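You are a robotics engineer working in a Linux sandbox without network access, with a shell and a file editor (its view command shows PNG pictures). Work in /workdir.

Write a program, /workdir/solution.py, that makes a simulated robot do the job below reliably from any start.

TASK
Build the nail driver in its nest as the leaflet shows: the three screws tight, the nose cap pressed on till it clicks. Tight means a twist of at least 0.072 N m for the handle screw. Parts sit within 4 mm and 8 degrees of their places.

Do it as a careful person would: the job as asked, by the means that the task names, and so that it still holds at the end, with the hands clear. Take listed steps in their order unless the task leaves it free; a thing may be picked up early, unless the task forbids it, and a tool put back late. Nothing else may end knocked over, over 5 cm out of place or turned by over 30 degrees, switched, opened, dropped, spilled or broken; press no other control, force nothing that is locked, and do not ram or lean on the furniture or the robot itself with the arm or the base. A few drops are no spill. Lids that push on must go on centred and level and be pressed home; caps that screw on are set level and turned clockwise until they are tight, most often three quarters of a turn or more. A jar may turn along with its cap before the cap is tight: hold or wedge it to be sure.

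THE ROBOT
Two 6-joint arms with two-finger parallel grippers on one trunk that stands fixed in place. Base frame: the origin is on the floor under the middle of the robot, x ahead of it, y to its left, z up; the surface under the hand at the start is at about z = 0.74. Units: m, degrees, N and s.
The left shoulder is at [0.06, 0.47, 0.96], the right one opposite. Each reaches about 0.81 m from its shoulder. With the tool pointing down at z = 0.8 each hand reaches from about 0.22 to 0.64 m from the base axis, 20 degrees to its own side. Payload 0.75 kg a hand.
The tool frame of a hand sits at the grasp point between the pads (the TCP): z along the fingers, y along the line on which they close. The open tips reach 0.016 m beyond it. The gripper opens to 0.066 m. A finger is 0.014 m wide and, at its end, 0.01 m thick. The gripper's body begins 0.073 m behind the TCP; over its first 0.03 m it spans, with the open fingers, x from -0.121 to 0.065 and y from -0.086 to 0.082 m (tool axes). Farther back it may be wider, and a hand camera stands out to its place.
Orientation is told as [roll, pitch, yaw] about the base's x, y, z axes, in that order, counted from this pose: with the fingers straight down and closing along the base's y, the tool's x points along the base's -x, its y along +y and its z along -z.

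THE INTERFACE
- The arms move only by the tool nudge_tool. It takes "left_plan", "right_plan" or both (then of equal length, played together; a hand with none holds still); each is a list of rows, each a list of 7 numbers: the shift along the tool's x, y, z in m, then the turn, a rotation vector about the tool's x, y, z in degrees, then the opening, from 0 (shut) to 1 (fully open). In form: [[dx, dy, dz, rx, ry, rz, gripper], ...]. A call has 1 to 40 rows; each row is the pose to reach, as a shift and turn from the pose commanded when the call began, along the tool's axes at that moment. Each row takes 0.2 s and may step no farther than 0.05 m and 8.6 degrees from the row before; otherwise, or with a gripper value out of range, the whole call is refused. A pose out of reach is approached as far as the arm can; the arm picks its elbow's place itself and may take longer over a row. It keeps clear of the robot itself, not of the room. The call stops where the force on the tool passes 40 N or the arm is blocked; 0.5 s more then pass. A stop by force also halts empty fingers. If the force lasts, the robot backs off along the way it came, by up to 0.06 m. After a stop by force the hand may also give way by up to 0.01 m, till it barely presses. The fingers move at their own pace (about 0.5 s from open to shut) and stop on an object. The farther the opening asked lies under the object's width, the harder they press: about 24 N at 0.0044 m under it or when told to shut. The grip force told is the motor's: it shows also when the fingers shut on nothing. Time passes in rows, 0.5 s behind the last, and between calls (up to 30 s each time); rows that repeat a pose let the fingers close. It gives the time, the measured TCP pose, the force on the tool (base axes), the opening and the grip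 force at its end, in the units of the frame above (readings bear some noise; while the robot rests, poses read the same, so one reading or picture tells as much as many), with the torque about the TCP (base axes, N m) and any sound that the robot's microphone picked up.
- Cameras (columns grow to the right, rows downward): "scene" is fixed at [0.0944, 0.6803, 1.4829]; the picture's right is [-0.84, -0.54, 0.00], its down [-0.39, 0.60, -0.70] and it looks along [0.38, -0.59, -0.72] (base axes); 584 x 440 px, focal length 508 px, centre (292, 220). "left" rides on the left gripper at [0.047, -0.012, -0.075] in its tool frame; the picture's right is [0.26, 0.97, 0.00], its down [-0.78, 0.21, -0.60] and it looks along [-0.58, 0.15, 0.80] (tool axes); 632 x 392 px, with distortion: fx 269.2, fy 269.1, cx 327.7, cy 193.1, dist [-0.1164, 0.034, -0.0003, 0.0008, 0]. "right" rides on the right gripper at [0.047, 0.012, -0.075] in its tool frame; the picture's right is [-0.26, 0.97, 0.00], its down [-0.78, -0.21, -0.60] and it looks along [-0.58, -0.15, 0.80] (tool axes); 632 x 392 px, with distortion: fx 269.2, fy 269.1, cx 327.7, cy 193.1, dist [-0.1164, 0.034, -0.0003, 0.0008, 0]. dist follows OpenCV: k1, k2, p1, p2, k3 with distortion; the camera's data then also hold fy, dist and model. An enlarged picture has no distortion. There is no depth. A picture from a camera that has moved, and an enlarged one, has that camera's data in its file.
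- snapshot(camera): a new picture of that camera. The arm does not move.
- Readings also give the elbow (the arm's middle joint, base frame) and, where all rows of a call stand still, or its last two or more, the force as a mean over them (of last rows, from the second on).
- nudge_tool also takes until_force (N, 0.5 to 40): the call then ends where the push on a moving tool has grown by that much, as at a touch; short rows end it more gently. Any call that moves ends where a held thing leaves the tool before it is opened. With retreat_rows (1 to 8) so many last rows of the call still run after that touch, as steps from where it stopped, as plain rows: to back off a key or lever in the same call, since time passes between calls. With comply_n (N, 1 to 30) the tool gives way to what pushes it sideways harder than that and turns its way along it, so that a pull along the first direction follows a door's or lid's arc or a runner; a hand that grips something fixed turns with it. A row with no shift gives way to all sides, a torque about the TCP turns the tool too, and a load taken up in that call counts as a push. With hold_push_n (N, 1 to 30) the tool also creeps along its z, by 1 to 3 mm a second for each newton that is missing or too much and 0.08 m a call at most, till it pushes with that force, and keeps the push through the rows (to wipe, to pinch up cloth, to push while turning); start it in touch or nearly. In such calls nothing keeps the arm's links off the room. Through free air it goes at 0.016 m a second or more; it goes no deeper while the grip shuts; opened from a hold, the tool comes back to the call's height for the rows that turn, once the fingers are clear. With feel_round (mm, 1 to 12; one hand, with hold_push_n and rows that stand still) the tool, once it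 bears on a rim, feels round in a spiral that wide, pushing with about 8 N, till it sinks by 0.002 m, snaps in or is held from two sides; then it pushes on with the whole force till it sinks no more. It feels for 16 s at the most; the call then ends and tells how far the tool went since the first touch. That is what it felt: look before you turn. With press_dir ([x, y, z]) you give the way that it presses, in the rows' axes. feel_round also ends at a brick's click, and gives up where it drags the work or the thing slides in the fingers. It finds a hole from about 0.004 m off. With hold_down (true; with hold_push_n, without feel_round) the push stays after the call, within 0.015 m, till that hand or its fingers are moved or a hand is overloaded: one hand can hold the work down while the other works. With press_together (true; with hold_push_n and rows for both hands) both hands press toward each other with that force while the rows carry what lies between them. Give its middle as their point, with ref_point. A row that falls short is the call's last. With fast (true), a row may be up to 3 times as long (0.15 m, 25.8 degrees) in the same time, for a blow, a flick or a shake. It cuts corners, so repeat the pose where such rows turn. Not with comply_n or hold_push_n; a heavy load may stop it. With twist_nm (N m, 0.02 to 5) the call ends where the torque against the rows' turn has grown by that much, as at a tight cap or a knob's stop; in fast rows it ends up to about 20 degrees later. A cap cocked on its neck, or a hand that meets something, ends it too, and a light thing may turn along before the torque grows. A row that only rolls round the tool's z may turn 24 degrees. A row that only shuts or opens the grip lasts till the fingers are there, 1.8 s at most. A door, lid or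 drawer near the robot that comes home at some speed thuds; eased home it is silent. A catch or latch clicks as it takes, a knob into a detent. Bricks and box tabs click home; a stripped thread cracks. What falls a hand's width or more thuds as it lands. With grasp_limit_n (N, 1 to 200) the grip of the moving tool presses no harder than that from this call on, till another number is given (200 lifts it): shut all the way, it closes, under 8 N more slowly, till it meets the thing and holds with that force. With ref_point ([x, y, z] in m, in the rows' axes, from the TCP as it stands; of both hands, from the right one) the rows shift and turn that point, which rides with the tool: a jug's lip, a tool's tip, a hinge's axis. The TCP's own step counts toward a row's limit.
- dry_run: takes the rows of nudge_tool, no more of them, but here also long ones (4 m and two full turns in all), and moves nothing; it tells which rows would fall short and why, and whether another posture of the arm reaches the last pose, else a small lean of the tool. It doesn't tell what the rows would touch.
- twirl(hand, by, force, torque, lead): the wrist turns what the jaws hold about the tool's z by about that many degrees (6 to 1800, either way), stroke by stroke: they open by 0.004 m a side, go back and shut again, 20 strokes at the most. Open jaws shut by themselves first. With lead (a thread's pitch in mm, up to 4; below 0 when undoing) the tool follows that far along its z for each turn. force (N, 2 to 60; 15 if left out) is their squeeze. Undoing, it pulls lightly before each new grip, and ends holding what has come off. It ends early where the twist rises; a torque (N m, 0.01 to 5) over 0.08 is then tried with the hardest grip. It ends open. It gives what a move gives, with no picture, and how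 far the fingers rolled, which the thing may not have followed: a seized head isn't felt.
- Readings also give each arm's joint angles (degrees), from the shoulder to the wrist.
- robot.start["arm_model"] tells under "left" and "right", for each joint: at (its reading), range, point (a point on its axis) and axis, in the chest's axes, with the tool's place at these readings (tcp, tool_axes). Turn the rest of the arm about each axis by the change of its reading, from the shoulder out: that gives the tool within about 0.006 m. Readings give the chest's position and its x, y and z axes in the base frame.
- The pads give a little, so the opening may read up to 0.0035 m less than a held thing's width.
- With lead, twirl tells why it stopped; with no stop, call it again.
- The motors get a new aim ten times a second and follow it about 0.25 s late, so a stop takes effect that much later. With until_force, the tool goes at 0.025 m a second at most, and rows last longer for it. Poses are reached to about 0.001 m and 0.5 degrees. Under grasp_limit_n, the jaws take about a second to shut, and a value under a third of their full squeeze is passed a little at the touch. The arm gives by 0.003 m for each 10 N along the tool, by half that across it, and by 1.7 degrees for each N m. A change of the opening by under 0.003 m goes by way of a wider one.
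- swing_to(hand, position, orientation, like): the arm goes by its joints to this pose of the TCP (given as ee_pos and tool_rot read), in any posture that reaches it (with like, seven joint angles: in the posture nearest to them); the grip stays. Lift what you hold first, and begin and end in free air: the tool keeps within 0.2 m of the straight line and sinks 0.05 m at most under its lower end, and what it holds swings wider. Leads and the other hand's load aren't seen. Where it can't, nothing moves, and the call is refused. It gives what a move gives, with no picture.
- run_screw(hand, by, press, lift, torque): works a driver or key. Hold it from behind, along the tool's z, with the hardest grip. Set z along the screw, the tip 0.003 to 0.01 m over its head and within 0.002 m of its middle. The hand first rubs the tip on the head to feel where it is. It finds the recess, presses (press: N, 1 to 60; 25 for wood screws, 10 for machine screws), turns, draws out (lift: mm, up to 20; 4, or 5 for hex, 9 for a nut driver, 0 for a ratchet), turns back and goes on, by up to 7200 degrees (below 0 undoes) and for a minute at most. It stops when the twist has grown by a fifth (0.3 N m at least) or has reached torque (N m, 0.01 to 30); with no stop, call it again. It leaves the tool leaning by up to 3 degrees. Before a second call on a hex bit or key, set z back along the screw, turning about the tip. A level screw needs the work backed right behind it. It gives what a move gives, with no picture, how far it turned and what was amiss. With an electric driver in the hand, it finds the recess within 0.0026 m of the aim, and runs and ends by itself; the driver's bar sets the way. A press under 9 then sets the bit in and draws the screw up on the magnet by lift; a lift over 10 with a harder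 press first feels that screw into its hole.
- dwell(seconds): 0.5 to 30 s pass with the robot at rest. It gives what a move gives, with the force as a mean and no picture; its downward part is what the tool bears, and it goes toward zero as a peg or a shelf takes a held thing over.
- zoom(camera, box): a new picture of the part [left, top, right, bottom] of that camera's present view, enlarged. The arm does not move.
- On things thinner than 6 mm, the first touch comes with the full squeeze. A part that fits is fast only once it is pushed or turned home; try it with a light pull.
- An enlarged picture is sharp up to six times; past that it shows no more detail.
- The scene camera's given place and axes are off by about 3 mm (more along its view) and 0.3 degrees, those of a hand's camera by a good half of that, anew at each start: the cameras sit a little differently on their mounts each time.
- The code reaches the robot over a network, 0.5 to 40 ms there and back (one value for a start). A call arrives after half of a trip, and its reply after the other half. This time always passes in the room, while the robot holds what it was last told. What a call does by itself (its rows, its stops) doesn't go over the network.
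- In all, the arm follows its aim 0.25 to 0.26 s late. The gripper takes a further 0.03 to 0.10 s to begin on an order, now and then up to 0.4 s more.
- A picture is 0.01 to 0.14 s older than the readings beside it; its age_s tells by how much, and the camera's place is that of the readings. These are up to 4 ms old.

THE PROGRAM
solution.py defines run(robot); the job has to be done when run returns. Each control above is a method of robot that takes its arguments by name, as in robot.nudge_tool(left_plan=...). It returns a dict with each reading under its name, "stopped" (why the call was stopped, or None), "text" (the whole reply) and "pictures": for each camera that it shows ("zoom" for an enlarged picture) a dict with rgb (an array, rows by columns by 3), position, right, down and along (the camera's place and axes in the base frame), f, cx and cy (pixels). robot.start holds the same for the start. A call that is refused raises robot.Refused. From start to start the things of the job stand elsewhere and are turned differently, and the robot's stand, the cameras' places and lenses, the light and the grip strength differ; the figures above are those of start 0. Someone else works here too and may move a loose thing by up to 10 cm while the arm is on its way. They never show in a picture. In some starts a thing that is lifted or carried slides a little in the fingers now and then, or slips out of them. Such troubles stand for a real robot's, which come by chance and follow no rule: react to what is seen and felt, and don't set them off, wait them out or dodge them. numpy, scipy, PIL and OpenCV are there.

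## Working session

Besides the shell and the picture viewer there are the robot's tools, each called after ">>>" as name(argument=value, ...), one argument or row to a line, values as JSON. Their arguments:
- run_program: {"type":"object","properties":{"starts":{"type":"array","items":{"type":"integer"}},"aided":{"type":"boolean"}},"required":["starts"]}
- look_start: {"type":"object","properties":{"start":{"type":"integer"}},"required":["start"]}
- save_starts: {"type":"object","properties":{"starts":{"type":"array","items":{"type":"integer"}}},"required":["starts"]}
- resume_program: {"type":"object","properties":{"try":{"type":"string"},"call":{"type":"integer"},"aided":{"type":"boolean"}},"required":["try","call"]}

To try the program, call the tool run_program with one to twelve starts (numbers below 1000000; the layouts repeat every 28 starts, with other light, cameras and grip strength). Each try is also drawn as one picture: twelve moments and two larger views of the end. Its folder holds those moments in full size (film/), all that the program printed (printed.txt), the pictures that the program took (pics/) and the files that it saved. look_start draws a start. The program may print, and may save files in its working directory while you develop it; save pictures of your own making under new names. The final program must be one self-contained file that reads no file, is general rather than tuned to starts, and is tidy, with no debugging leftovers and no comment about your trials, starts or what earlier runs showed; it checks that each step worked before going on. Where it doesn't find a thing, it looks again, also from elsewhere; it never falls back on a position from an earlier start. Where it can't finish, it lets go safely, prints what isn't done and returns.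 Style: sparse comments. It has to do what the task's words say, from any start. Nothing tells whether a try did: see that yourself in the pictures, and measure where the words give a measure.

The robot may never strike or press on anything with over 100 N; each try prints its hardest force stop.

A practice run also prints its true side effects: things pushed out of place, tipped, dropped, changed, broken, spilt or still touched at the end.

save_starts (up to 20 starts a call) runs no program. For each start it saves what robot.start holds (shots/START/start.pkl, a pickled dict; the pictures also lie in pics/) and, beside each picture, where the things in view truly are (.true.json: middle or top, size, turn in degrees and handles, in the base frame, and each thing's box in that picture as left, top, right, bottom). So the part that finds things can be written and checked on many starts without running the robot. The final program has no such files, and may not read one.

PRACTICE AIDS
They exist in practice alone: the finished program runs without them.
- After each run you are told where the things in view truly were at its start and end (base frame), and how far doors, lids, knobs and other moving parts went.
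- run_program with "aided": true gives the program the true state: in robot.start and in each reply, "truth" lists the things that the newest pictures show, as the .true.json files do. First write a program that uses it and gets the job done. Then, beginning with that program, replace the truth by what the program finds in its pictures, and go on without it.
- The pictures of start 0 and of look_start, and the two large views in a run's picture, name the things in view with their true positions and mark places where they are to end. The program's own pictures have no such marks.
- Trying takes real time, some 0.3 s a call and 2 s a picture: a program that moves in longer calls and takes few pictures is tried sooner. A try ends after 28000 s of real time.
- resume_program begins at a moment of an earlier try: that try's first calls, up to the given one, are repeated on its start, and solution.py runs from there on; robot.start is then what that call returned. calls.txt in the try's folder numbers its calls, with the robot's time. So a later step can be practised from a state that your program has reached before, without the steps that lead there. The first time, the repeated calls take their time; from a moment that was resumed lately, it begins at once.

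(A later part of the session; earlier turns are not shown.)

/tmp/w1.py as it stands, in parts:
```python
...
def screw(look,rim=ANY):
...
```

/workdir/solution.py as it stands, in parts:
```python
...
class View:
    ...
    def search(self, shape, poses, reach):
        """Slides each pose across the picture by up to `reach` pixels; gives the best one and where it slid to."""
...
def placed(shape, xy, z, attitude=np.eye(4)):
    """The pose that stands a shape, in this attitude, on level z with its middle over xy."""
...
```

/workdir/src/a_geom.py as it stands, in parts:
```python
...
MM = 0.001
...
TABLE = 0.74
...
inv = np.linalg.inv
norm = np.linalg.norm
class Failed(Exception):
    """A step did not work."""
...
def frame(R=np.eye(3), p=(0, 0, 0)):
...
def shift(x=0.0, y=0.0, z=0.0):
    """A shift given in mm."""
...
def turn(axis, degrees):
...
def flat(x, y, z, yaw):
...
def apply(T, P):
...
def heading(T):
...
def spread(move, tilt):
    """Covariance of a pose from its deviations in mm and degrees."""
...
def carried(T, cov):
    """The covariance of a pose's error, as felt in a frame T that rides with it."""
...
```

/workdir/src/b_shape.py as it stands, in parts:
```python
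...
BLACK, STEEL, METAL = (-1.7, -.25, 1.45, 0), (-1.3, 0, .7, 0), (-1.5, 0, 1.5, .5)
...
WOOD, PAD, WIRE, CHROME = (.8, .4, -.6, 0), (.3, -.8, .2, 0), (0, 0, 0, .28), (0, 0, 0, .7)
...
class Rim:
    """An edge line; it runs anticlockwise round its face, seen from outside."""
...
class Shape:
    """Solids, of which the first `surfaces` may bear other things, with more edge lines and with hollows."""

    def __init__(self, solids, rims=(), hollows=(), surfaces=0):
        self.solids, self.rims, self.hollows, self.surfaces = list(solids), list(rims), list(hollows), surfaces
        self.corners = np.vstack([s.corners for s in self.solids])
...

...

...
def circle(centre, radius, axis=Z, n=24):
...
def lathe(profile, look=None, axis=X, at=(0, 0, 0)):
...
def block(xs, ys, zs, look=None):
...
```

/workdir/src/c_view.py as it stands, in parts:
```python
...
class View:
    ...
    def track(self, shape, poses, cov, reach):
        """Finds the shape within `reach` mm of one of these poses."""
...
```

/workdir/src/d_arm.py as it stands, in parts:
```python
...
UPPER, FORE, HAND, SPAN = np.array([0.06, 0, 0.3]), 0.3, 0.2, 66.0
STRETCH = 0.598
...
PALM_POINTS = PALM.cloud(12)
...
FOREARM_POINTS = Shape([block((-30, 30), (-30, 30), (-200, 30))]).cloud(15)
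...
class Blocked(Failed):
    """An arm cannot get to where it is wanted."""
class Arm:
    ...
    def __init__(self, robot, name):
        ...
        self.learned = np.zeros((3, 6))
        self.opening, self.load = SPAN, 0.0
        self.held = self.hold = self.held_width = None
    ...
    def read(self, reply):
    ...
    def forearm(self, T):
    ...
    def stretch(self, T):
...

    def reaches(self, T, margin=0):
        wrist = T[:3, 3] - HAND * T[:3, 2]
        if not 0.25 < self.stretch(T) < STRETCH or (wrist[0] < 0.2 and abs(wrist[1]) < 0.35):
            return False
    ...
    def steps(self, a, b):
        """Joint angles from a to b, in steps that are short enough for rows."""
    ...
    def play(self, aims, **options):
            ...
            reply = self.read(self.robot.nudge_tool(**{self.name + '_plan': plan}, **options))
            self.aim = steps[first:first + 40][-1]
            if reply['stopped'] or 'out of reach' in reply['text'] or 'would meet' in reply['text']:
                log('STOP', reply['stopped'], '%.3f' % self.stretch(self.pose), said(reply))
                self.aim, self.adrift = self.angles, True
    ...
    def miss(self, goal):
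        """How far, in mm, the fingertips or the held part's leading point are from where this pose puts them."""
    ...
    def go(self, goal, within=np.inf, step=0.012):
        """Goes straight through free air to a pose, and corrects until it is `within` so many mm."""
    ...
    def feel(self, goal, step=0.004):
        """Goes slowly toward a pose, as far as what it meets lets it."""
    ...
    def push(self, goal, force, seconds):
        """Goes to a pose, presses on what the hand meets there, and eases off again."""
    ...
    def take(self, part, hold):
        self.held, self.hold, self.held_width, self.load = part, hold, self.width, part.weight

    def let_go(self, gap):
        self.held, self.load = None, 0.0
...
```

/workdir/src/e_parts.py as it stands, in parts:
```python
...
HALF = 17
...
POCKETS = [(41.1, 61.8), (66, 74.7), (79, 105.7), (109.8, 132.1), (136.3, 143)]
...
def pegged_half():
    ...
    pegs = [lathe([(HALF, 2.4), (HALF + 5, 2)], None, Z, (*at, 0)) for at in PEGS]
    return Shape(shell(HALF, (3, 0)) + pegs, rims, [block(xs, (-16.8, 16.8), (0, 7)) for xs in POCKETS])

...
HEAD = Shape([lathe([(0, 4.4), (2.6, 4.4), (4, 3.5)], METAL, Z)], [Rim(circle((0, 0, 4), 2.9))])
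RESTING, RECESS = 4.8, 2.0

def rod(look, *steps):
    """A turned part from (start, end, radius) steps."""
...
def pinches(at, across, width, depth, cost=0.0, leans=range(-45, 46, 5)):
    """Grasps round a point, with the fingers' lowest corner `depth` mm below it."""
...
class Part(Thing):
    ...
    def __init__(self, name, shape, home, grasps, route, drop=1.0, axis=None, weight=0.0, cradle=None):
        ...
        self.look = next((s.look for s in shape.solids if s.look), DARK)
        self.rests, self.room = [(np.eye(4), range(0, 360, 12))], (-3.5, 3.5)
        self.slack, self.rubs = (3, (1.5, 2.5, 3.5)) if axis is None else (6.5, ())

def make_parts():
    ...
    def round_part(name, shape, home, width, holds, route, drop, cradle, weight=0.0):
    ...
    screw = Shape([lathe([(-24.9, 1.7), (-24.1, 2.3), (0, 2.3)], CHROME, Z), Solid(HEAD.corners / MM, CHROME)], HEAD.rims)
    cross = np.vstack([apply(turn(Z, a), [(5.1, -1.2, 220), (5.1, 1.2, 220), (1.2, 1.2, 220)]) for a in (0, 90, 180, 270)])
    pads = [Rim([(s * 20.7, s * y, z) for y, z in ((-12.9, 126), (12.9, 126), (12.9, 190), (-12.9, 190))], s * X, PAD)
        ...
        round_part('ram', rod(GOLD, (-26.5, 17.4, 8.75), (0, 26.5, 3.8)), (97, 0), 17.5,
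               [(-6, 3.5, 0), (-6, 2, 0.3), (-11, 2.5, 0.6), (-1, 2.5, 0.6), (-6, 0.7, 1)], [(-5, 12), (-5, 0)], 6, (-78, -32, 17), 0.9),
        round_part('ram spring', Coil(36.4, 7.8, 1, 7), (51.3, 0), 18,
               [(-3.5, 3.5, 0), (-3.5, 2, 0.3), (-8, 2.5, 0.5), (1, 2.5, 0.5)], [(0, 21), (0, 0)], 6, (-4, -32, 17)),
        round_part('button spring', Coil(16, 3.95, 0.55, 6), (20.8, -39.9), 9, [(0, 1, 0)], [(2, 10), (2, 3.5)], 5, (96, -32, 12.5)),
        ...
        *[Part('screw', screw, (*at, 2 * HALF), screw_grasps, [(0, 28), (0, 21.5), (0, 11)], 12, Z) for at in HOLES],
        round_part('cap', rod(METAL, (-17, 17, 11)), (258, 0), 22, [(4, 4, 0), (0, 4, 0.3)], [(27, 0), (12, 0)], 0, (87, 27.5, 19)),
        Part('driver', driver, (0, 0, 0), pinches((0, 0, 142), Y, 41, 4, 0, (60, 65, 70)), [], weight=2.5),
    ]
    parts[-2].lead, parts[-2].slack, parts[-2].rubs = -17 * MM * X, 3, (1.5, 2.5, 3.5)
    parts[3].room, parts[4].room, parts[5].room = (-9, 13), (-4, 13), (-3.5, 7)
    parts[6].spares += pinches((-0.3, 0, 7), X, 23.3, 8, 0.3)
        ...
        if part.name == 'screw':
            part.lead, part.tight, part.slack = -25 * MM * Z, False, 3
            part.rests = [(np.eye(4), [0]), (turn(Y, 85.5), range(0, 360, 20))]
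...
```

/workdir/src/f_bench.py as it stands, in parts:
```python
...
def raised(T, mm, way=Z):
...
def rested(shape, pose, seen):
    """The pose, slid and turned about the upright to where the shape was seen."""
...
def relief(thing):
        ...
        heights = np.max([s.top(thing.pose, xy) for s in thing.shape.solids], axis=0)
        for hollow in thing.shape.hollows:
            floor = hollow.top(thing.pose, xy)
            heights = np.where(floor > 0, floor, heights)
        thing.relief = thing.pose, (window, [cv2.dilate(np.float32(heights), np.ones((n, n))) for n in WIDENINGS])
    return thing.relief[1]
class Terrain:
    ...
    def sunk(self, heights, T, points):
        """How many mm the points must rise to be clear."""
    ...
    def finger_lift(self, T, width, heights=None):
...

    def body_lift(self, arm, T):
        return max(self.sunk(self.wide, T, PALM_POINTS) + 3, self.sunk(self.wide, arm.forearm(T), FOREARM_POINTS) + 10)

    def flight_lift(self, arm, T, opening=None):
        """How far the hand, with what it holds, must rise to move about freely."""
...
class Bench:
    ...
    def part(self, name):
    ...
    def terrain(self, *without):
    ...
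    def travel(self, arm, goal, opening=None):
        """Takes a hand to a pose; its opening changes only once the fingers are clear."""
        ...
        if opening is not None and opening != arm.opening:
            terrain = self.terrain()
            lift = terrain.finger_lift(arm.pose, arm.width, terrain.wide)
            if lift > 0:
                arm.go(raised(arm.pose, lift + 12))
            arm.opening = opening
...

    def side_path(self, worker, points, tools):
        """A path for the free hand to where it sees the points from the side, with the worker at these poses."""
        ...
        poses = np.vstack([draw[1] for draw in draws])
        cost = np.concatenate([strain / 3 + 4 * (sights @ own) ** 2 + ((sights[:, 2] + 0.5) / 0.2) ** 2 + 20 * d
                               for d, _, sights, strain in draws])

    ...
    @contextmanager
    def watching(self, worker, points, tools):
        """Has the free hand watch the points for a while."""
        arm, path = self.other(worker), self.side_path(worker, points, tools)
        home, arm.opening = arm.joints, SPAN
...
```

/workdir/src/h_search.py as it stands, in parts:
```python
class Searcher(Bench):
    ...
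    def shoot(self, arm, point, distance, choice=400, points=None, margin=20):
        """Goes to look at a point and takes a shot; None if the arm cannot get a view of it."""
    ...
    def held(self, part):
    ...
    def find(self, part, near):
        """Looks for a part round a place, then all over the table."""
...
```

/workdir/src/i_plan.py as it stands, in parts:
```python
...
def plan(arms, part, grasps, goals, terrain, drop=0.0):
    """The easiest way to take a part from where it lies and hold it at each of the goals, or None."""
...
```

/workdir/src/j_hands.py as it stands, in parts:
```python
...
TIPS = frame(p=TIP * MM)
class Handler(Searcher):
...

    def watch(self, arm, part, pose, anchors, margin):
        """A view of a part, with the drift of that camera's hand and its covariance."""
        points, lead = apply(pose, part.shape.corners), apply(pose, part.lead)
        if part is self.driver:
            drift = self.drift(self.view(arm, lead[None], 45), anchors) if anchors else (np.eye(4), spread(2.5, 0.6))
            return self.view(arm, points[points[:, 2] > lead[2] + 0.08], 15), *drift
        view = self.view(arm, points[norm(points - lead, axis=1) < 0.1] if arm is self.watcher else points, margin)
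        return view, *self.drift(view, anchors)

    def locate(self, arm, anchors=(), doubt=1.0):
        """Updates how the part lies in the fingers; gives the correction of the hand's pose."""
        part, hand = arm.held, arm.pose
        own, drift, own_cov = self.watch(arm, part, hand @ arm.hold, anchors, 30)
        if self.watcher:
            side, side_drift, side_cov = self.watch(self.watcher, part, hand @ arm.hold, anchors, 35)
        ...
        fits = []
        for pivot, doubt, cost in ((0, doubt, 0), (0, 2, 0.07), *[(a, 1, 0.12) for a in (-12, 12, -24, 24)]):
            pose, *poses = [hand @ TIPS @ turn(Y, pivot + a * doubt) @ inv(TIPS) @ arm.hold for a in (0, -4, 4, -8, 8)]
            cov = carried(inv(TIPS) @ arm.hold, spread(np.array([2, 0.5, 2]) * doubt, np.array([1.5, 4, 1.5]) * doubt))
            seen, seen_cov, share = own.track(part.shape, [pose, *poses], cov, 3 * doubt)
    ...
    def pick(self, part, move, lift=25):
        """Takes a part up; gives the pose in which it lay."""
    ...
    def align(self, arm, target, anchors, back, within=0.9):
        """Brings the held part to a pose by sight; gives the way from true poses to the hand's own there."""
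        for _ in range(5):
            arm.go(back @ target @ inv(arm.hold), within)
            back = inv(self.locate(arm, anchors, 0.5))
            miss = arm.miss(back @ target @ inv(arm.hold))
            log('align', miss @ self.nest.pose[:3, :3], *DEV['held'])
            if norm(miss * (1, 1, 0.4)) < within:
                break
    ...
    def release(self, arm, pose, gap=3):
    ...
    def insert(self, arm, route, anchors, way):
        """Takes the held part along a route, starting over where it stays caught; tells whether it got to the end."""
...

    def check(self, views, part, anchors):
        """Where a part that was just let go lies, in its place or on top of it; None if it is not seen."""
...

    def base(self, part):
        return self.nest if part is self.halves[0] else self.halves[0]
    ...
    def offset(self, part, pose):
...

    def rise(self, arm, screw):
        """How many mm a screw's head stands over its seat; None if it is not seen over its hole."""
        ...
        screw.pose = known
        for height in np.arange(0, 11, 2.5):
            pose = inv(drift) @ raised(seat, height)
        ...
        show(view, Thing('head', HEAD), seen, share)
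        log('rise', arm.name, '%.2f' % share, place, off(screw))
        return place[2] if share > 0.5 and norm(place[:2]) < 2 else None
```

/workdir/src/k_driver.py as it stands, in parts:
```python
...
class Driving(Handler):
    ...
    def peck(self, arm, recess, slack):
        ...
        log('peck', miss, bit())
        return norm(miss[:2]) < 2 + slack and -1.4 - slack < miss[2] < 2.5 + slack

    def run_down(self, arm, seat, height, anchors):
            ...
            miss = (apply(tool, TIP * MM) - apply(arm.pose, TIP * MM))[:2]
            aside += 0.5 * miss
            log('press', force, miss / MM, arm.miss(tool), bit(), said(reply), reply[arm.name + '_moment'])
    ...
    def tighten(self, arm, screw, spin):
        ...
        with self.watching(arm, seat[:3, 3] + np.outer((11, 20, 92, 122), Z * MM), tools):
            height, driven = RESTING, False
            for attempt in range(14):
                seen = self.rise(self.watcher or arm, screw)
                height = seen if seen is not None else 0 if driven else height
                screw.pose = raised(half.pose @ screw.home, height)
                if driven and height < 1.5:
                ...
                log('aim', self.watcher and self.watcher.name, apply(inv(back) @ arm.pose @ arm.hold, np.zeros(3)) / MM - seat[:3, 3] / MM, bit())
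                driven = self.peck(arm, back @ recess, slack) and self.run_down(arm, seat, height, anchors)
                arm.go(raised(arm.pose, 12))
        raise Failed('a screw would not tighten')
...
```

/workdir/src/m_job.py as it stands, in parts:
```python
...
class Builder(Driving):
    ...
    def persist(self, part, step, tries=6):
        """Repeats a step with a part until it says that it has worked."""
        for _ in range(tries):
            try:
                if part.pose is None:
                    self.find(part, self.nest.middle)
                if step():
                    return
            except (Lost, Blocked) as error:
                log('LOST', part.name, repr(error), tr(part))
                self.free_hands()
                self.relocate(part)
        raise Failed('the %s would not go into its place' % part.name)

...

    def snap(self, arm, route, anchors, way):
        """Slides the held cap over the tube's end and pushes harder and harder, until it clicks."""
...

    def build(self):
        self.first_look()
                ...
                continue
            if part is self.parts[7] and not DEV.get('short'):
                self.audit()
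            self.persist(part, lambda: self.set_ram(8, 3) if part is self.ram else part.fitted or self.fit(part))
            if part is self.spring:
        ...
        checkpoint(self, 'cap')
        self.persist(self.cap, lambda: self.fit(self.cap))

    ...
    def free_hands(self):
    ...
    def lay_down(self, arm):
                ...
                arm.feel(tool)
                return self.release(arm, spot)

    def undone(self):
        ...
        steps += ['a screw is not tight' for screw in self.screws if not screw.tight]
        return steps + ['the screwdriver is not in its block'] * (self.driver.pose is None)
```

```bash
cd /workdir; cp -r src /tmp/src_c10; cat > /tmp/e1.py <<'E'
exec(open('/workdir/tools/ed.py').read())
# no hollows
sub('b_shape.py','''with more edge lines and with hollows."""

    def __init__(self, solids, rims=(), hollows=(), surfaces=0):
        self.solids, self.rims, self.hollows, self.surfaces = list(solids), list(rims), list(hollows), surfaces''','''with more edge lines."""

    def __init__(self, solids, rims=(), surfaces=0):
        self.solids, self.rims, self.surfaces = list(solids), list(rims), surfaces''')
between('f_bench.py','        for hollow in','        thing.relief = thing','')
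sub('e_parts.py',', rims, [block(xs, (-16.8, 16.8), (0, 7)) for xs in POCKETS])',', rims)')
# cap model
sub('e_parts.py','''    cross = np.vstack(''','''    cap = Shape([lathe([(-17, 10.7), (-16.7, 11), (15.7, 11), (17, 9.7)], CHROME)],
                [Rim(circle((x, 0, 0), r, X), s * X, CHROME) for x, r, s in ((-17, 8.5, -1), (-8.2, 11, -1), (-9.2, 11, 1), (17, 4.5, 1))])
    cross = np.vstack(''')
sub('e_parts.py',"round_part('cap', rod(METAL, (-17, 17, 11)), (258, 0), 22, [(4, 4, 0), (0, 4, 0.3)], [(27, 0), (12, 0)], 0, (87, 27.5, 19)),",
 "round_part('cap', cap, (254, 0), 22, [(4, 4, 0), (0, 4, 0.3)], [(31, 0), (16, 0)], 0, (87, 27.5, 19)),")
sub('e_parts.py',"""    parts[-2].lead, parts[-2].slack, parts[-2].rubs = -17 * MM * X, 3, (1.5, 2.5, 3.5)
""","""    cap = parts[-2]
    cap.lead, cap.slack, cap.rubs, cap.sway, cap.room, cap.look = -17 * MM * X, 3, (1.5, 2.5, 3.5), 1.2, (-3, 19), METAL
    parts[3].slides = sum((pinches((x, 0, 0), Y, 17, -2.2, abs(x + 6) / 20) for x in (-12, -6, 0)), [])
""")
sub('e_parts.py',"self.rests, self.room = [(np.eye(4), range(0, 360, 12))], (-3.5, 3.5)","self.rests, self.room, self.sway, self.tight = [(np.eye(4), range(0, 360, 12))], (-3.5, 3.5), 4, False")
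sub('e_parts.py',"part.lead, part.tight, part.slack = -25 * MM * Z, False, 3","part.lead, part.slack = -25 * MM * Z, 3")
sub('e_parts.py',"[(-6, 3.5, 0), (-6, 2, 0.3), (-11, 2.5, 0.6), (-1, 2.5, 0.6), (-6, 0.7, 1)]","[(-6, 3, 0), (-11, 3, 0.6), (-1, 3, 0.6)]")
sub('e_parts.py',"[(-3.5, 3.5, 0), (-3.5, 2, 0.3), (-8, 2.5, 0.5), (1, 2.5, 0.5)]","[(-2, 3, 0), (-8, 3, 0.5), (4, 3, 0.5)]")
sub('e_parts.py',"self.slack, self.rubs = (3, (1.5, 2.5, 3.5)) if axis is None else (6.5, ())","self.slack, self.rubs = (3, (1.5, 2.5, 3.5)) if axis is None else (4.5, ())")
# locate with sway
sub('j_hands.py',"for a in (-12, 12, -24, 24)]):","for a in part.sway * np.array([-3, 3, -6, 6])]):")
sub('j_hands.py',"turn(Y, pivot + a * doubt) @ inv(TIPS) @ arm.hold for a in (0, -4, 4, -8, 8)]","turn(Y, pivot + a * doubt * part.sway) @ inv(TIPS) @ arm.hold for a in (0, -1, 1, -2, 2)]")
sub('j_hands.py',"np.array([1.5, 4, 1.5]) * doubt))","np.array([1.5, part.sway, 1.5]) * doubt))")
sub('j_hands.py',"""        view = self.view(arm, points[norm(points - lead, axis=1) < 0.1] if arm is self.watcher else points, margin)
""","""        if part is self.cap and anchors:
            points = np.vstack([points, apply(self.halves[0].pose, np.array([125, 0, HALF]) * MM)])
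            margin = 15
        view = self.view(arm, points[norm(points - lead, axis=1) < 0.2 * (1 + (part is self.cap)) / 2] if arm is self.watcher else points, margin)
""") if 0 else None
between('j_hands.py','    def watch(self','    def locate(','''    def watch(self, arm, part, pose, anchors, margin):
        """A view of a part, with the drift of that camera's hand and its covariance."""
        points, lead = apply(pose, part.shape.corners), apply(pose, part.lead)
        if part is self.driver:
            drift = self.drift(self.view(arm, lead[None], 45), anchors) if anchors else (np.eye(4), spread(2.5, 0.6))
            return self.view(arm, points[points[:, 2] > lead[2] + 0.08], 15), *drift
        if part is self.cap and anchors:
            points, margin = np.vstack([points, apply(self.halves[0].pose, np.array([125, 0, HALF]) * MM)]), 20
        elif arm is self.watcher:
            points = points[norm(points - lead, axis=1) < 0.1]
        view = self.view(arm, points, margin)
        return view, *self.drift(view, anchors)

''')
sub('j_hands.py',"""        for _ in range(5):
            arm.go(back @ target @ inv(arm.hold), within)
""","""        for _ in range(5):
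            tool = back @ target @ inv(arm.hold)
            if not arm.reaches(tool, -2, 0.004) or self.terrain().body_lift(arm, tool) > 12:
                raise Blocked('the %s lies too askew in the fingers' % arm.held.name)
            arm.go(tool, within)
""")
sub('d_arm.py',"def reaches(self, T, margin=0):","def reaches(self, T, margin=0, beyond=0.0):")
sub('d_arm.py',"if not 0.25 < self.stretch(T) < STRETCH or","if not 0.25 < self.stretch(T) < STRETCH + beyond or")
between('j_hands.py','    def check(self','    def base(','''    def check(self, views, part):
        """Where a part that was let go lies, in its place or on top of it; None if it is not seen."""
        middle, home, fits = frame(p=part.shape.middle), self.base(part).pose @ part.home, []
        drifts = [self.drift(view, self.anchors(part)) for view in views]
        places = sorted(np.arange(round(part.room[0] / 8), round(part.room[1] / 8) + 1) * 8, key=lambda x: abs(x - self.offset(part, part.pose)[0]))
        guesses = [(home @ shift(x), spread([3, 1, 1], 2), 0) for x in places] + [(part.pose, spread(2, 4), 0.07)]
        for up, tilt in [(8, 0 * X)] + [(6, a * s) for a in np.eye(3) for s in (-14, 14)]:
            guesses.append((raised(home @ shift(places[0]) @ middle @ turn(tilt, 1) @ inv(middle), up), spread(2, 5), 0.1))
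        for k, (pose, cov, cost) in enumerate(guesses):
            cov, shares = carried(inv(middle), cov), []
            for view, (drift, camera_cov) in zip(views, drifts):
                prior = cov + carried(inv(view.pose) @ inv(drift) @ pose, camera_cov)
                seen, seen_cov, share = view.track(part.shape, [inv(drift) @ pose], prior, 5 if not any(s > 0.45 for s in shares) else 3)
                shares.append(share)
                if share > 0.45:
                    pose, cov = drift @ seen, 2 * seen_cov
            fits.append((np.mean(shares) - cost, pose, shares, k))
            if min(shares) > 0.65 and not cost and part is not self.cap:
                break
        _, pose, shares, k = max(fits, key=lambda fit: fit[0])
        for v, d, s in zip(views, drifts, shares): show(v, part, inv(d[0]) @ pose, s)
        log('check', part.name, k, np.array(shares), np.array([f[0] for f in fits]), self.offset(part, pose), off(part))
        return pose if max(shares) > 0.5 else None

''')
between('j_hands.py','    def rise(self',"        for height in np",'''    def glance(self, arm, part):
        """A view of a part that lies in its place or near it."""
        if part.name == 'screw':
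            return self.view(arm, (self.halves[0].pose @ part.home)[None, :3, 3], 40)
        return self.view(arm, apply(part.pose, part.shape.corners), 60 if part is self.cap else 35)

    def rise(self, view, screw):
        """How many mm a screw's head stands over its seat; None if it is not seen over its hole."""
        half, fits = self.halves[0], []
        seat = half.pose @ screw.home
        view.blockers = [blocker for blocker in view.blockers if blocker[0] is not screw.shape]
        drift, camera_cov = self.drift(view, [self.nest, half])
''')
sub('j_hands.py',"log('rise', arm.name, ","log('rise', ")
# the watcher looks across the cap's axis
sub('f_bench.py',"def side_path(self, worker, points, tools):","def side_path(self, worker, points, tools, across):")
sub('f_bench.py',"cost = np.concatenate([strain / 3 + 4 * (sights @ own) ** 2 + ((sights[:, 2] + 0.5) / 0.2) ** 2 + 20 * d\n                               for d, _, sights, strain in draws])",
 "cost = np.concatenate([strain / 3 + 4 * (sights @ own) ** 2 + ((sights[:, 2] + 0.5) / 0.2) ** 2 + 20 * d\n                               + 8 * (sights @ across) ** 2 for d, _, sights, strain in draws])")
sub('f_bench.py',"def watching(self, worker, points, tools):","def watching(self, worker, points, tools, across=np.zeros(3)):")
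sub('f_bench.py',"self.side_path(worker, points, tools)","self.side_path(worker, points, tools, across)")
# driver
sub('k_driver.py',"return norm(miss[:2]) < 2 + slack and -1.4 - slack < miss[2] < 2.5 + slack","return norm(miss[:2]) < 2.2 + slack and -2 - slack < miss[2] < 2.8 + slack")
sub('k_driver.py',"aside += 0.5 * miss","aside += 0.4 * miss * max(1 - MM / (norm(miss) + 1e-9), 0)")
sub('k_driver.py',"""                seen = self.rise(self.watcher or arm, screw)
                height = seen if seen is not None else 0 if driven else height
""","""                seen = self.rise(self.glance(self.watcher or arm, screw), screw)
                height = (0 if driven else height) if seen is None else (seen + height) / 2 if not touched else seen
""")
sub('k_driver.py',"height, driven = RESTING, False","height, touched, driven = RESTING, False, False")
sub('k_driver.py',"""                driven = self.peck(arm, back @ recess, slack) and self.run_down(arm, seat, height, anchors)
""","""                engaged = self.peck(arm, back @ recess, slack)
                touched, driven = touched or engaged, engaged and self.run_down(arm, seat, height, anchors)
""")
sub('e_parts.py',"RESTING, RECESS = 4.8, 2.0","RESTING, RECESS = 4.6, 2.0")
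# job
between('m_job.py','    def snap(self','    def build(','''    def snap(self, arm, way):
        """Pushes the held cap harder and harder along the tube; tells whether it clicked."""
        cap, tool = self.cap, arm.pose
        for force in (4, 8, 12, 15, 18, 21, 24, 27):
            reply = arm.push(raised(tool, (arm.pose - tool)[:3, 3] @ way / MM - 4, way), -force * way, 0.6)
            log('snap %d' % force, reply['stopped'], said(reply), self.offset(cap, arm.pose @ arm.hold))
            if 'snap' in reply['text'] or 'click' in reply['text']:
                return True
            if reply['stopped'] or self.offset(cap, arm.pose @ arm.hold)[0] < -9:
                break
        return False

    def verify(self, part, views):
        """Tells whether a part is in its place (None if it is not seen), and notes where it is."""
        if part.name == 'screw':
            heights = [h for h in (self.rise(view, part) for view in views) if h is not None]
            part.pose = raised(self.halves[0].pose @ part.home, np.mean(heights)) if heights else part.pose
            return bool(heights) or None
        seen = self.check(views, part)
        if seen is None:
            return None
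        half = self.halves[0]
        if self.astray(part, seen):
            part.pose = seen
            return False
        part.pose = rested(part.shape, self.nest.pose, seen) if part is half else half.pose @ shift(self.offset(part, seen)[0]) @ part.home
        return True

    def confirm(self, part, arm, there=None):
        """Looks at a part from elsewhere, unless it is known already to be there, in its place."""
        views = []
        for choice in (100, 6, 6):
            if there or (there is not None and len(views) > 1):
                break
            if self.shoot(arm, part.middle, 0.2, choice):
                views.append(self.glance(arm, part))
                there = self.verify(part, views[-2:])
        log('TRUTH', part.name, there, self.offset(part, part.pose), off(part))
        part.fitted = bool(there) or (part is self.cap and part.tight)
        return there

    def fit(self, part):
        """Takes a part to its place in the work; tells whether it is there."""
        goal, anchors = self.base(part).pose @ part.home, self.anchors(part)
        way = goal[:3, 0] if part is self.cap else Z
        if part is self.spring:
            goal = goal @ shift(self.offset(self.ram, self.ram.pose)[0] / 2)
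        move = plan(self.arms, part, part.grasps, [goal @ shift(part.route[-1][0])], self.terrain(part), part.drop)
        log('PLAN', part.name, move and (move.arm.name, round(float(move.cost), 2), move.pick.gap, round(float(move.places[0].lift), 1), move.pick.tool[2, :3], move.places[0].tool[2, :3]))
        if move is None:
            self.put_aside(part, goal)
            return False
        arm, place = move.arm, move.places[0]
        self.pick(part, move)
        lift = place.lift
        if part.axis is X and lift:
            lift = np.clip(self.terrain().finger_lift(goal @ place.spin @ inv(arm.hold), arm.width + 5) + 2, lift, part.drop + 2)
        route = [raised(goal @ shift(x) @ place.spin, max(z, lift)) for x, z in part.route]
        tools = [T @ inv(arm.hold) for T in (raised(route[0], 8 if way is Z else 25), route[-1], raised(route[0], 35))]
        self.travel(arm, tools[0])
        with self.watching(arm, apply(route[0], part.lead) + np.outer((2, 8), Z * MM), tools, way * (way is not Z)):
            arrived = self.insert(arm, route, anchors, way)
            log('arrived', arrived, '%.1f' % lift)
            if part is self.cap and not arrived:
                raise Blocked('the cap does not go onto the tube')
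            part.tight = part is self.cap and self.snap(arm, way)
            self.release(arm, goal @ shift(0 if part.tight else part.route[-1][0]))
            there = self.verify(part, [self.glance(a, part) for a in (self.watcher, arm) if a])
        if self.confirm(part, arm, there) is None and not part.fitted:
            self.find(part, part.middle)
        return part.fitted

    def regrasp(self, part, grasps, goal):
        """Takes hold of a part that lies in the work, so as to slide it to a goal; gives the arm."""
        move = plan(self.arms, part, grasps, [goal], self.terrain(part), 1.5)
        log('SLIDE', part.name, move and (move.arm.name, round(float(move.cost), 2), move.pick.gap, move.pick.lift, move.places[0].lift))
        if move is None:
            raise Failed('the %s is out of reach' % part.name)
        self.pick(part, move, 0)
        return move.arm

    def set_ram(self, x, within):
        """Fits the ram and slides it until it is x mm ahead of its place; tells whether it is there."""
        ram, along = self.ram, self.halves[0].pose[:3, 0]
        if not (ram.fitted or self.fit(ram)):
            return False
        pose, distance = ram.pose, x - self.offset(ram, ram.pose)[0]
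        if abs(distance) > within:
            arm = self.regrasp(ram, ram.slides, pose @ shift(distance))
            tool = raised(arm.pose, distance, along)
            for _ in range(3):
                arm.feel(tool, 0.003)
                log('drag', arm.miss(tool) @ self.nest.pose[:3, :3])
                if abs(arm.miss(tool) @ along) < 1.2:
                    break
            self.release(arm, pose @ shift(distance - arm.miss(tool) @ along))
            self.confirm(ram, arm, self.verify(ram, [self.glance(arm, ram)]))
        return ram.fitted and abs(x - self.offset(ram, ram.pose)[0]) <= within

    def set_cap(self):
        """Fits the cap and presses it on; tells whether it has clicked."""
        cap, half = self.cap, self.halves[0]
        if (cap.fitted or self.fit(cap)) and not cap.tight:
            arm = self.regrasp(cap, cap.grasps, half.pose @ cap.home)
            cap.tight = self.snap(arm, half.pose[:3, 0])
            self.release(arm, half.pose @ cap.home)
            self.confirm(cap, arm)
        return cap.tight

''')
between('m_job.py',"            if part is self.parts[7] and not DEV","            self.persist(part, lambda: self.set_ram(8",'')
sub('m_job.py',"self.persist(self.cap, lambda: self.fit(self.cap))","self.persist(self.cap, self.set_cap)")
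sub('m_job.py',"""        for _ in range(tries):
            try:
                if part.pose is None:
                    self.find(part, self.nest.middle)
                if step():
                    return
            except (Lost, Blocked) as error:
                log('LOST', part.name, repr(error), tr(part))
                self.free_hands()
                self.relocate(part)
""","""        lost = False
        for _ in range(tries):
            try:
                if lost:
                    self.free_hands()
                    self.relocate(part)
                lost = False
                if part.pose is None:
                    self.find(part, self.nest.middle)
                if step():
                    return
            except (Lost, Blocked) as error:
                log('LOST', part.name, type(error).__name__, error if isinstance(error, Blocked) else '', tr(part))
                lost = True
""")
sub('m_job.py',"tries=6","tries=8")
sub('m_job.py',"        return steps + ['the screwdriver","        steps += ['the cap has not clicked'] * (not self.cap.tight)\n        return steps + ['the screwdriver")
E
python3 /tmp/e1.py; grep -n "hollow" src/*.py; grep -n "def turn\|def spread\|def shift\|def carried" -A4 src/a_geom.py | head -40; grep -n "\.look" src/g_survey.py
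```

```text
41:def shift(x=0.0, y=0.0, z=0.0):
42-    """A shift given in mm."""
43-    return frame(p=np.array([x, y, z]) * MM)
44-
45-
46:def turn(axis, degrees):
47-    return frame(rot(np.asarray(axis) * degrees * DEG))
48-
49-
50-def flat(x, y, z, yaw):
--
78:def spread(move, tilt):
79-    """Covariance of a pose from its deviations in mm and degrees."""
80-    return np.diag(np.r_[np.ones(3) * move * MM, np.ones(3) * tilt * DEG] ** 2 + 1e-14)
81-
82-
83:def carried(T, cov):
84-    """The covariance of a pose's error, as felt in a frame T that rides with it."""
85-    R, A = T[:3, :3].T, np.zeros((6, 6))
86-    A[:3, :3] = A[3:, 3:] = R
87-    A[:3, 3:] = R @ np.cross(np.eye(3), T[:3, 3]).T
16:    return Shape([Solid(apply(T, s.corners) / MM, s.look)
176:        spots = self.spots(self.tinted(anchor.look, 0.6), [17], 20, 8)
187:        images = self.specks() if part.look in (METAL, CHROME) else self.tinted(part.look, 0.6)
```

```bash
cd /workdir; cat > /tmp/e2.py <<'E'
exec(open('/workdir/tools/ed.py').read())
between('j_hands.py',"        places = sorted(","        guesses = [","""        places = [np.clip(self.offset(part, part.pose)[0], *part.room), *range(round(part.room[0] / 8) * 8, int(part.room[1]) + 4, 8)]
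""")
sub('d_arm.py',"(wrist[0] < 0.2 and","(wrist[0] < 0.2 - 3 * beyond and")
between('f_bench.py',"    def body_lift(","    def flight_lift(","""    def body_lift(self, arm, T, heights=None):
        heights = self.wide if heights is None else heights
        return max(self.sunk(heights, T, PALM_POINTS) + 3, self.sunk(heights, arm.forearm(T), FOREARM_POINTS) + 10)

""")
sub('j_hands.py',"""        for _ in range(5):
            tool = back @ target @ inv(arm.hold)
            if not arm.reaches(tool, -2, 0.004) or self.terrain().body_lift(arm, tool) > 12:""","""        terrain = self.terrain()
        for _ in range(5):
            tool = back @ target @ inv(arm.hold)
            if not arm.reaches(tool, -2, 0.004) or terrain.body_lift(arm, tool, terrain.near) > 8:""")
sub('d_arm.py',"            self.aim = steps[first:first + 40][-1]\n","            self.aim = steps[first:first + 40][-1]\n            self.clicked |= 'snap' in reply['text'] or 'click' in reply['text']\n")
sub('d_arm.py',"self.opening, self.load = SPAN, 0.0","self.opening, self.load, self.clicked = SPAN, 0.0, False")
between('m_job.py','    def snap(self','    def verify(','''    def snap(self, arm, way):
        """Pushes the held cap harder and harder along the tube, until it clicks."""
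        cap, tool = self.cap, arm.pose
        for force in (4, 8, 12, 15, 18, 21, 24, 27):
            try:
                reply = arm.push(raised(tool, (arm.pose - tool)[:3, 3] @ way / MM - 4, way), -force * way, 0.6)
            finally:
                cap.tight = arm.clicked
            log('snap %d' % force, reply['stopped'], said(reply), self.offset(cap, arm.pose @ arm.hold))
            if cap.tight or reply['stopped'] or self.offset(cap, arm.pose @ arm.hold)[0] < -9:
                break

''')
sub('m_job.py',"""            if part is self.cap and not arrived:
                raise Blocked('the cap does not go onto the tube')
            part.tight = part is self.cap and self.snap(arm, way)
""","""            if part is self.cap:
                if not arrived:
                    raise Blocked('the cap does not go onto the tube')
                self.snap(arm, way)
""")
sub('m_job.py',"cap.tight = self.snap(arm, half.pose[:3, 0])","self.snap(arm, half.pose[:3, 0])")
sub('d_arm.py',"        self.held, self.hold, self.held_width, self.load = part, hold, self.width, part.weight\n","        self.held, self.hold, self.held_width, self.load = part, hold, self.width, part.weight\n        self.clicked = False\n")
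sub('m_job.py',"""                if lost:
                    self.free_hands()
                    self.relocate(part)
""","""                if self.held(part):
                    self.free_hands()
                elif lost:
                    self.relocate(part)
""")
sub('m_job.py',"                return self.release(arm, spot)","                return self.release(arm, placed(part.shape, pose[:2, 3] + step, TABLE, flat(0, 0, 0, heading(pose))))")
E
python3 /tmp/e2.py; cat > tools/main_dev.py <<'E'
def run(robot):
    cv2.setNumThreads(1)
    B=begin(robot,Builder)
    import re
    k=int(re.search(r'start(\d+)',os.getcwd())[1])
    DEV['short']=k in SHORT
    DEV['inner']=k in INNER
    try: B.build()
    except Abort: log('ABORT');return
    except Exception: log(traceback.format_exc())
    try: B.leave()
    except Exception: log(traceback.format_exc())
    log('UNDONE',B.undone());print('UNDONE',B.undone()[:2]);checkpoint(B,'end')
    try: final()
    except Exception: log(traceback.format_exc())
SHORT=()
INNER=()
E
tools/build.sh tools/harness.py tools/main_dev.py; python3 tools/lint.py solution.py; grep -n "def heading" -A3 src/a_geom.py; grep -n "def placed" -A6 src/*.py; cat /tmp/feas.py | head -40
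```

```text
undefined set()
self attrs set()
unused {'_', 'last', '__getattr__', 'restore', 'run'}
70:def heading(T):
71-    return np.arctan2(T[1, 0], T[0, 0])
72-
73-
src/g_survey.py:8:def placed(shape, xy, z, attitude=np.eye(4)):
src/g_survey.py-9-    """The pose that stands a shape, in this attitude, on level z with its middle over xy."""
src/g_survey.py-10-    low = apply(attitude, shape.corners)[:, 2].min()
src/g_survey.py-11-    return frame(p=np.r_[xy - apply(attitude, shape.middle)[:2], z - low]) @ attitude
src/g_survey.py-12-
src/g_survey.py-13-
src/g_survey.py-14-def joined(*members):cat: /tmp/feas.py: No such file or directory
```

```bash
cd /workdir; cat tools/lay.py | head -30; cat > tools/feas.py <<'E'
import sys
exec(open('/workdir/tools/lay.py').read())
for s in map(int,sys.argv[1:]):
    B,T=layout(s);out=[];H=B.nest.pose
    for p in B.screws: p.pose=None
    def pl(p,goal,grasps=None,drop=None):
        m=plan(B.arms,p,grasps or p.grasps,[goal],B.terrain(p),p.drop if drop is None else drop)
        out.append('%s:%s'%(p.name.replace(' spring','S').replace(' half',''),'NONE' if m is None else '%s%.1f/%.1f'%(m.arm.name[0],m.cost,m.places[0].lift)));p.pose=goal;p.cradled=False
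    for p in B.parts[:8]+[B.cap]:
        pl(p,H@p.home@shift(p.route[-1][0]+4*(p is B.spring)))
        if p is B.ram: pl(p,H@p.home@shift(8),p.slides,1.5)
        if p is B.spring: pl(B.ram,H@B.ram.home,B.ram.slides,1.5)
    print(s,*out,flush=True)
E
timeout 500 python3 tools/feas.py 0 3 7 11 15 16 21 26 27
```

```text
exec(open('/workdir/tools/sdev.py').read())
NAMES={'pegged half':'pegged handle half','drilled half':'drilled handle half','button':'release button','screw':'handle screw'}
def nestof(s):
    T=truth(s)
    if 'screw stand' in T:
        c=T['screw stand'][0]['centre'];return flat(c[0]+.1,c[1]+.35,.746,-np.pi/2)
    p=pickle.load(open(f'/workdir/shots/{s}/start.pkl','rb'))['pictures']['scene'];v=View(p,campose(p));best=[]
    for x in (.362,.412,.462):
        for y in np.arange(-.035,.166,.05):
            N=flat(x,y,.746,-np.pi/2);best.append((v.track(NEST,[N],unsure(v,N,4,.4),10)[2],x,y))
    b=max(best);return flat(b[1],b[2],.746,-np.pi/2)
def layout(s):
    T=truth(s)
    for k in LOGS:
        if k%28==s: T={**T,**load(k)[1]}
    B=Bench(Stub());B.nest.pose=nestof(s);B.floor=TABLE+.04;B.edge=B.nest.pose[0,3]-.168
    if 'works board' in T:
        t=T['works board'][0];B.board.pose=flat(*t['centre'][:2],TABLE,t['yaw']*DEG)
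    if 'electric cross screwdriver' in T:
        t=T['electric cross screwdriver'][0];B.rack.pose=B.part('driver').pose=flat(*t['centre'][:2],TABLE+.006,t['yaw']*DEG)
    B.leaflet.pose=flat(B.nest.middle[0]+.27,B.nest.middle[1],TABLE,0)
    B.stand.pose=flat(B.nest.pose[0,3]-.1,B.nest.pose[1,3]-.35,TABLE,-np.pi/2)
    k=0
    for p in B.parts:
        if p.cradled: p.pose=None if B.board.pose is None else B.board.pose@p.cradle
        elif p.name=='screw':
            L=T.get('handle screw',[])
            if k<len(L):
                t=L[k];p.pose=placed(p.shape,t['centre'][:2],max(TABLE,t['foot_top_z'][0]),turn(Z,t['yaw'])@turn(Y,85.5 if t['tilt']>45 else 0))
            k+=1
0 pegged:l0.0/0.0 tube:r0.7/0.0 buffer:r2.9/4.4 ram:r1.7/4.0 ram:l0.1/0.0 ramS:r2.2/4.0 ram:l0.1/0.0 buttonS:r2.6/4.4 button:l0.4/0.0 drilled:l0.0/0.0 cap:r0.0/0.0
3 pegged:l0.4/0.0 tube:r1.2/0.0 buffer:r2.3/4.4 ram:r2.1/4.0 ram:r0.4/0.0 ramS:r2.0/5.2 ram:r0.2/0.0 buttonS:r1.6/2.8 button:r3.8/0.0 drilled:l2.3/0.0 cap:r0.0/0.0
7 pegged:l1.9/0.0 tube:r0.5/0.0 buffer:r1.4/3.0 ram:r1.2/4.0 ram:r0.0/0.0 ramS:r1.3/4.0 ram:r0.0/0.0 buttonS:r0.9/2.0 button:NONE drilled:l5.1/0.0 cap:r0.0/0.0
11 pegged:r1.5/0.0 tube:r0.0/0.0 buffer:r0.7/3.0 ram:r1.0/4.0 ram:r0.0/0.0 ramS:r1.0/4.0 ram:r0.0/0.0 buttonS:r0.8/2.0 button:r0.3/0.0 drilled:NONE cap:r0.0/0.0
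15 pegged:l0.0/0.0 tube:r2.6/0.0 buffer:NONE ram:r4.8/5.2 ram:l0.0/0.0 ramS:r6.5/5.2 ram:l0.0/0.0 buttonS:r4.8/4.4 button:l0.5/0.0 drilled:l0.0/0.0 cap:r0.1/0.0
16 pegged:l0.0/0.0 tube:r0.7/0.0 buffer:l5.0/3.0 ram:l1.3/4.0 ram:l0.0/0.0 ramS:l2.9/4.0 ram:l0.0/0.0 buttonS:NONE button:l1.6/0.0 drilled:l0.0/0.0 cap:r0.0/0.0Traceback (most recent call last):
  File "/workdir/tools/feas.py", line 10, in <module>
    pl(p,H@p.home@shift(p.route[-1][0]+4*(p is B.spring)))
    ~~^^^^^^^^^^^^^^^^^^^^^^^^^^^^^^^^^^^^^^^^^^^^^^^^^^^^
  File "/workdir/tools/feas.py", line 7, in pl
    m=plan(B.arms,p,grasps or p.grasps,[goal],B.terrain(p),p.drop if drop is None else drop)
  File "/workdir/src/i_plan.py", line 50, in plan
    for least, arm, grasp in ranked(arms, part, grasps, part.pose, goals):
                             ~~~~~~^^^^^^^^^^^^^^^^^^^^^^^^^^^^^^^^^^^^^^
  File "/workdir/src/i_plan.py", line 41, in ranked
    least = estimates(arm, grasps, pose, part.spins, True)
  File "/workdir/src/i_plan.py", line 34, in estimates
    return arm.strain((pose @ spins)[:, None] @ tools).min(axis=0)
                       ~~~~~^~~~~~~
ValueError: matmul: Input operand 0 does not have enough dimensions (has 0, gufunc core with signature (n?,k),(k,m?)->(n?,m?) requires 1)
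```

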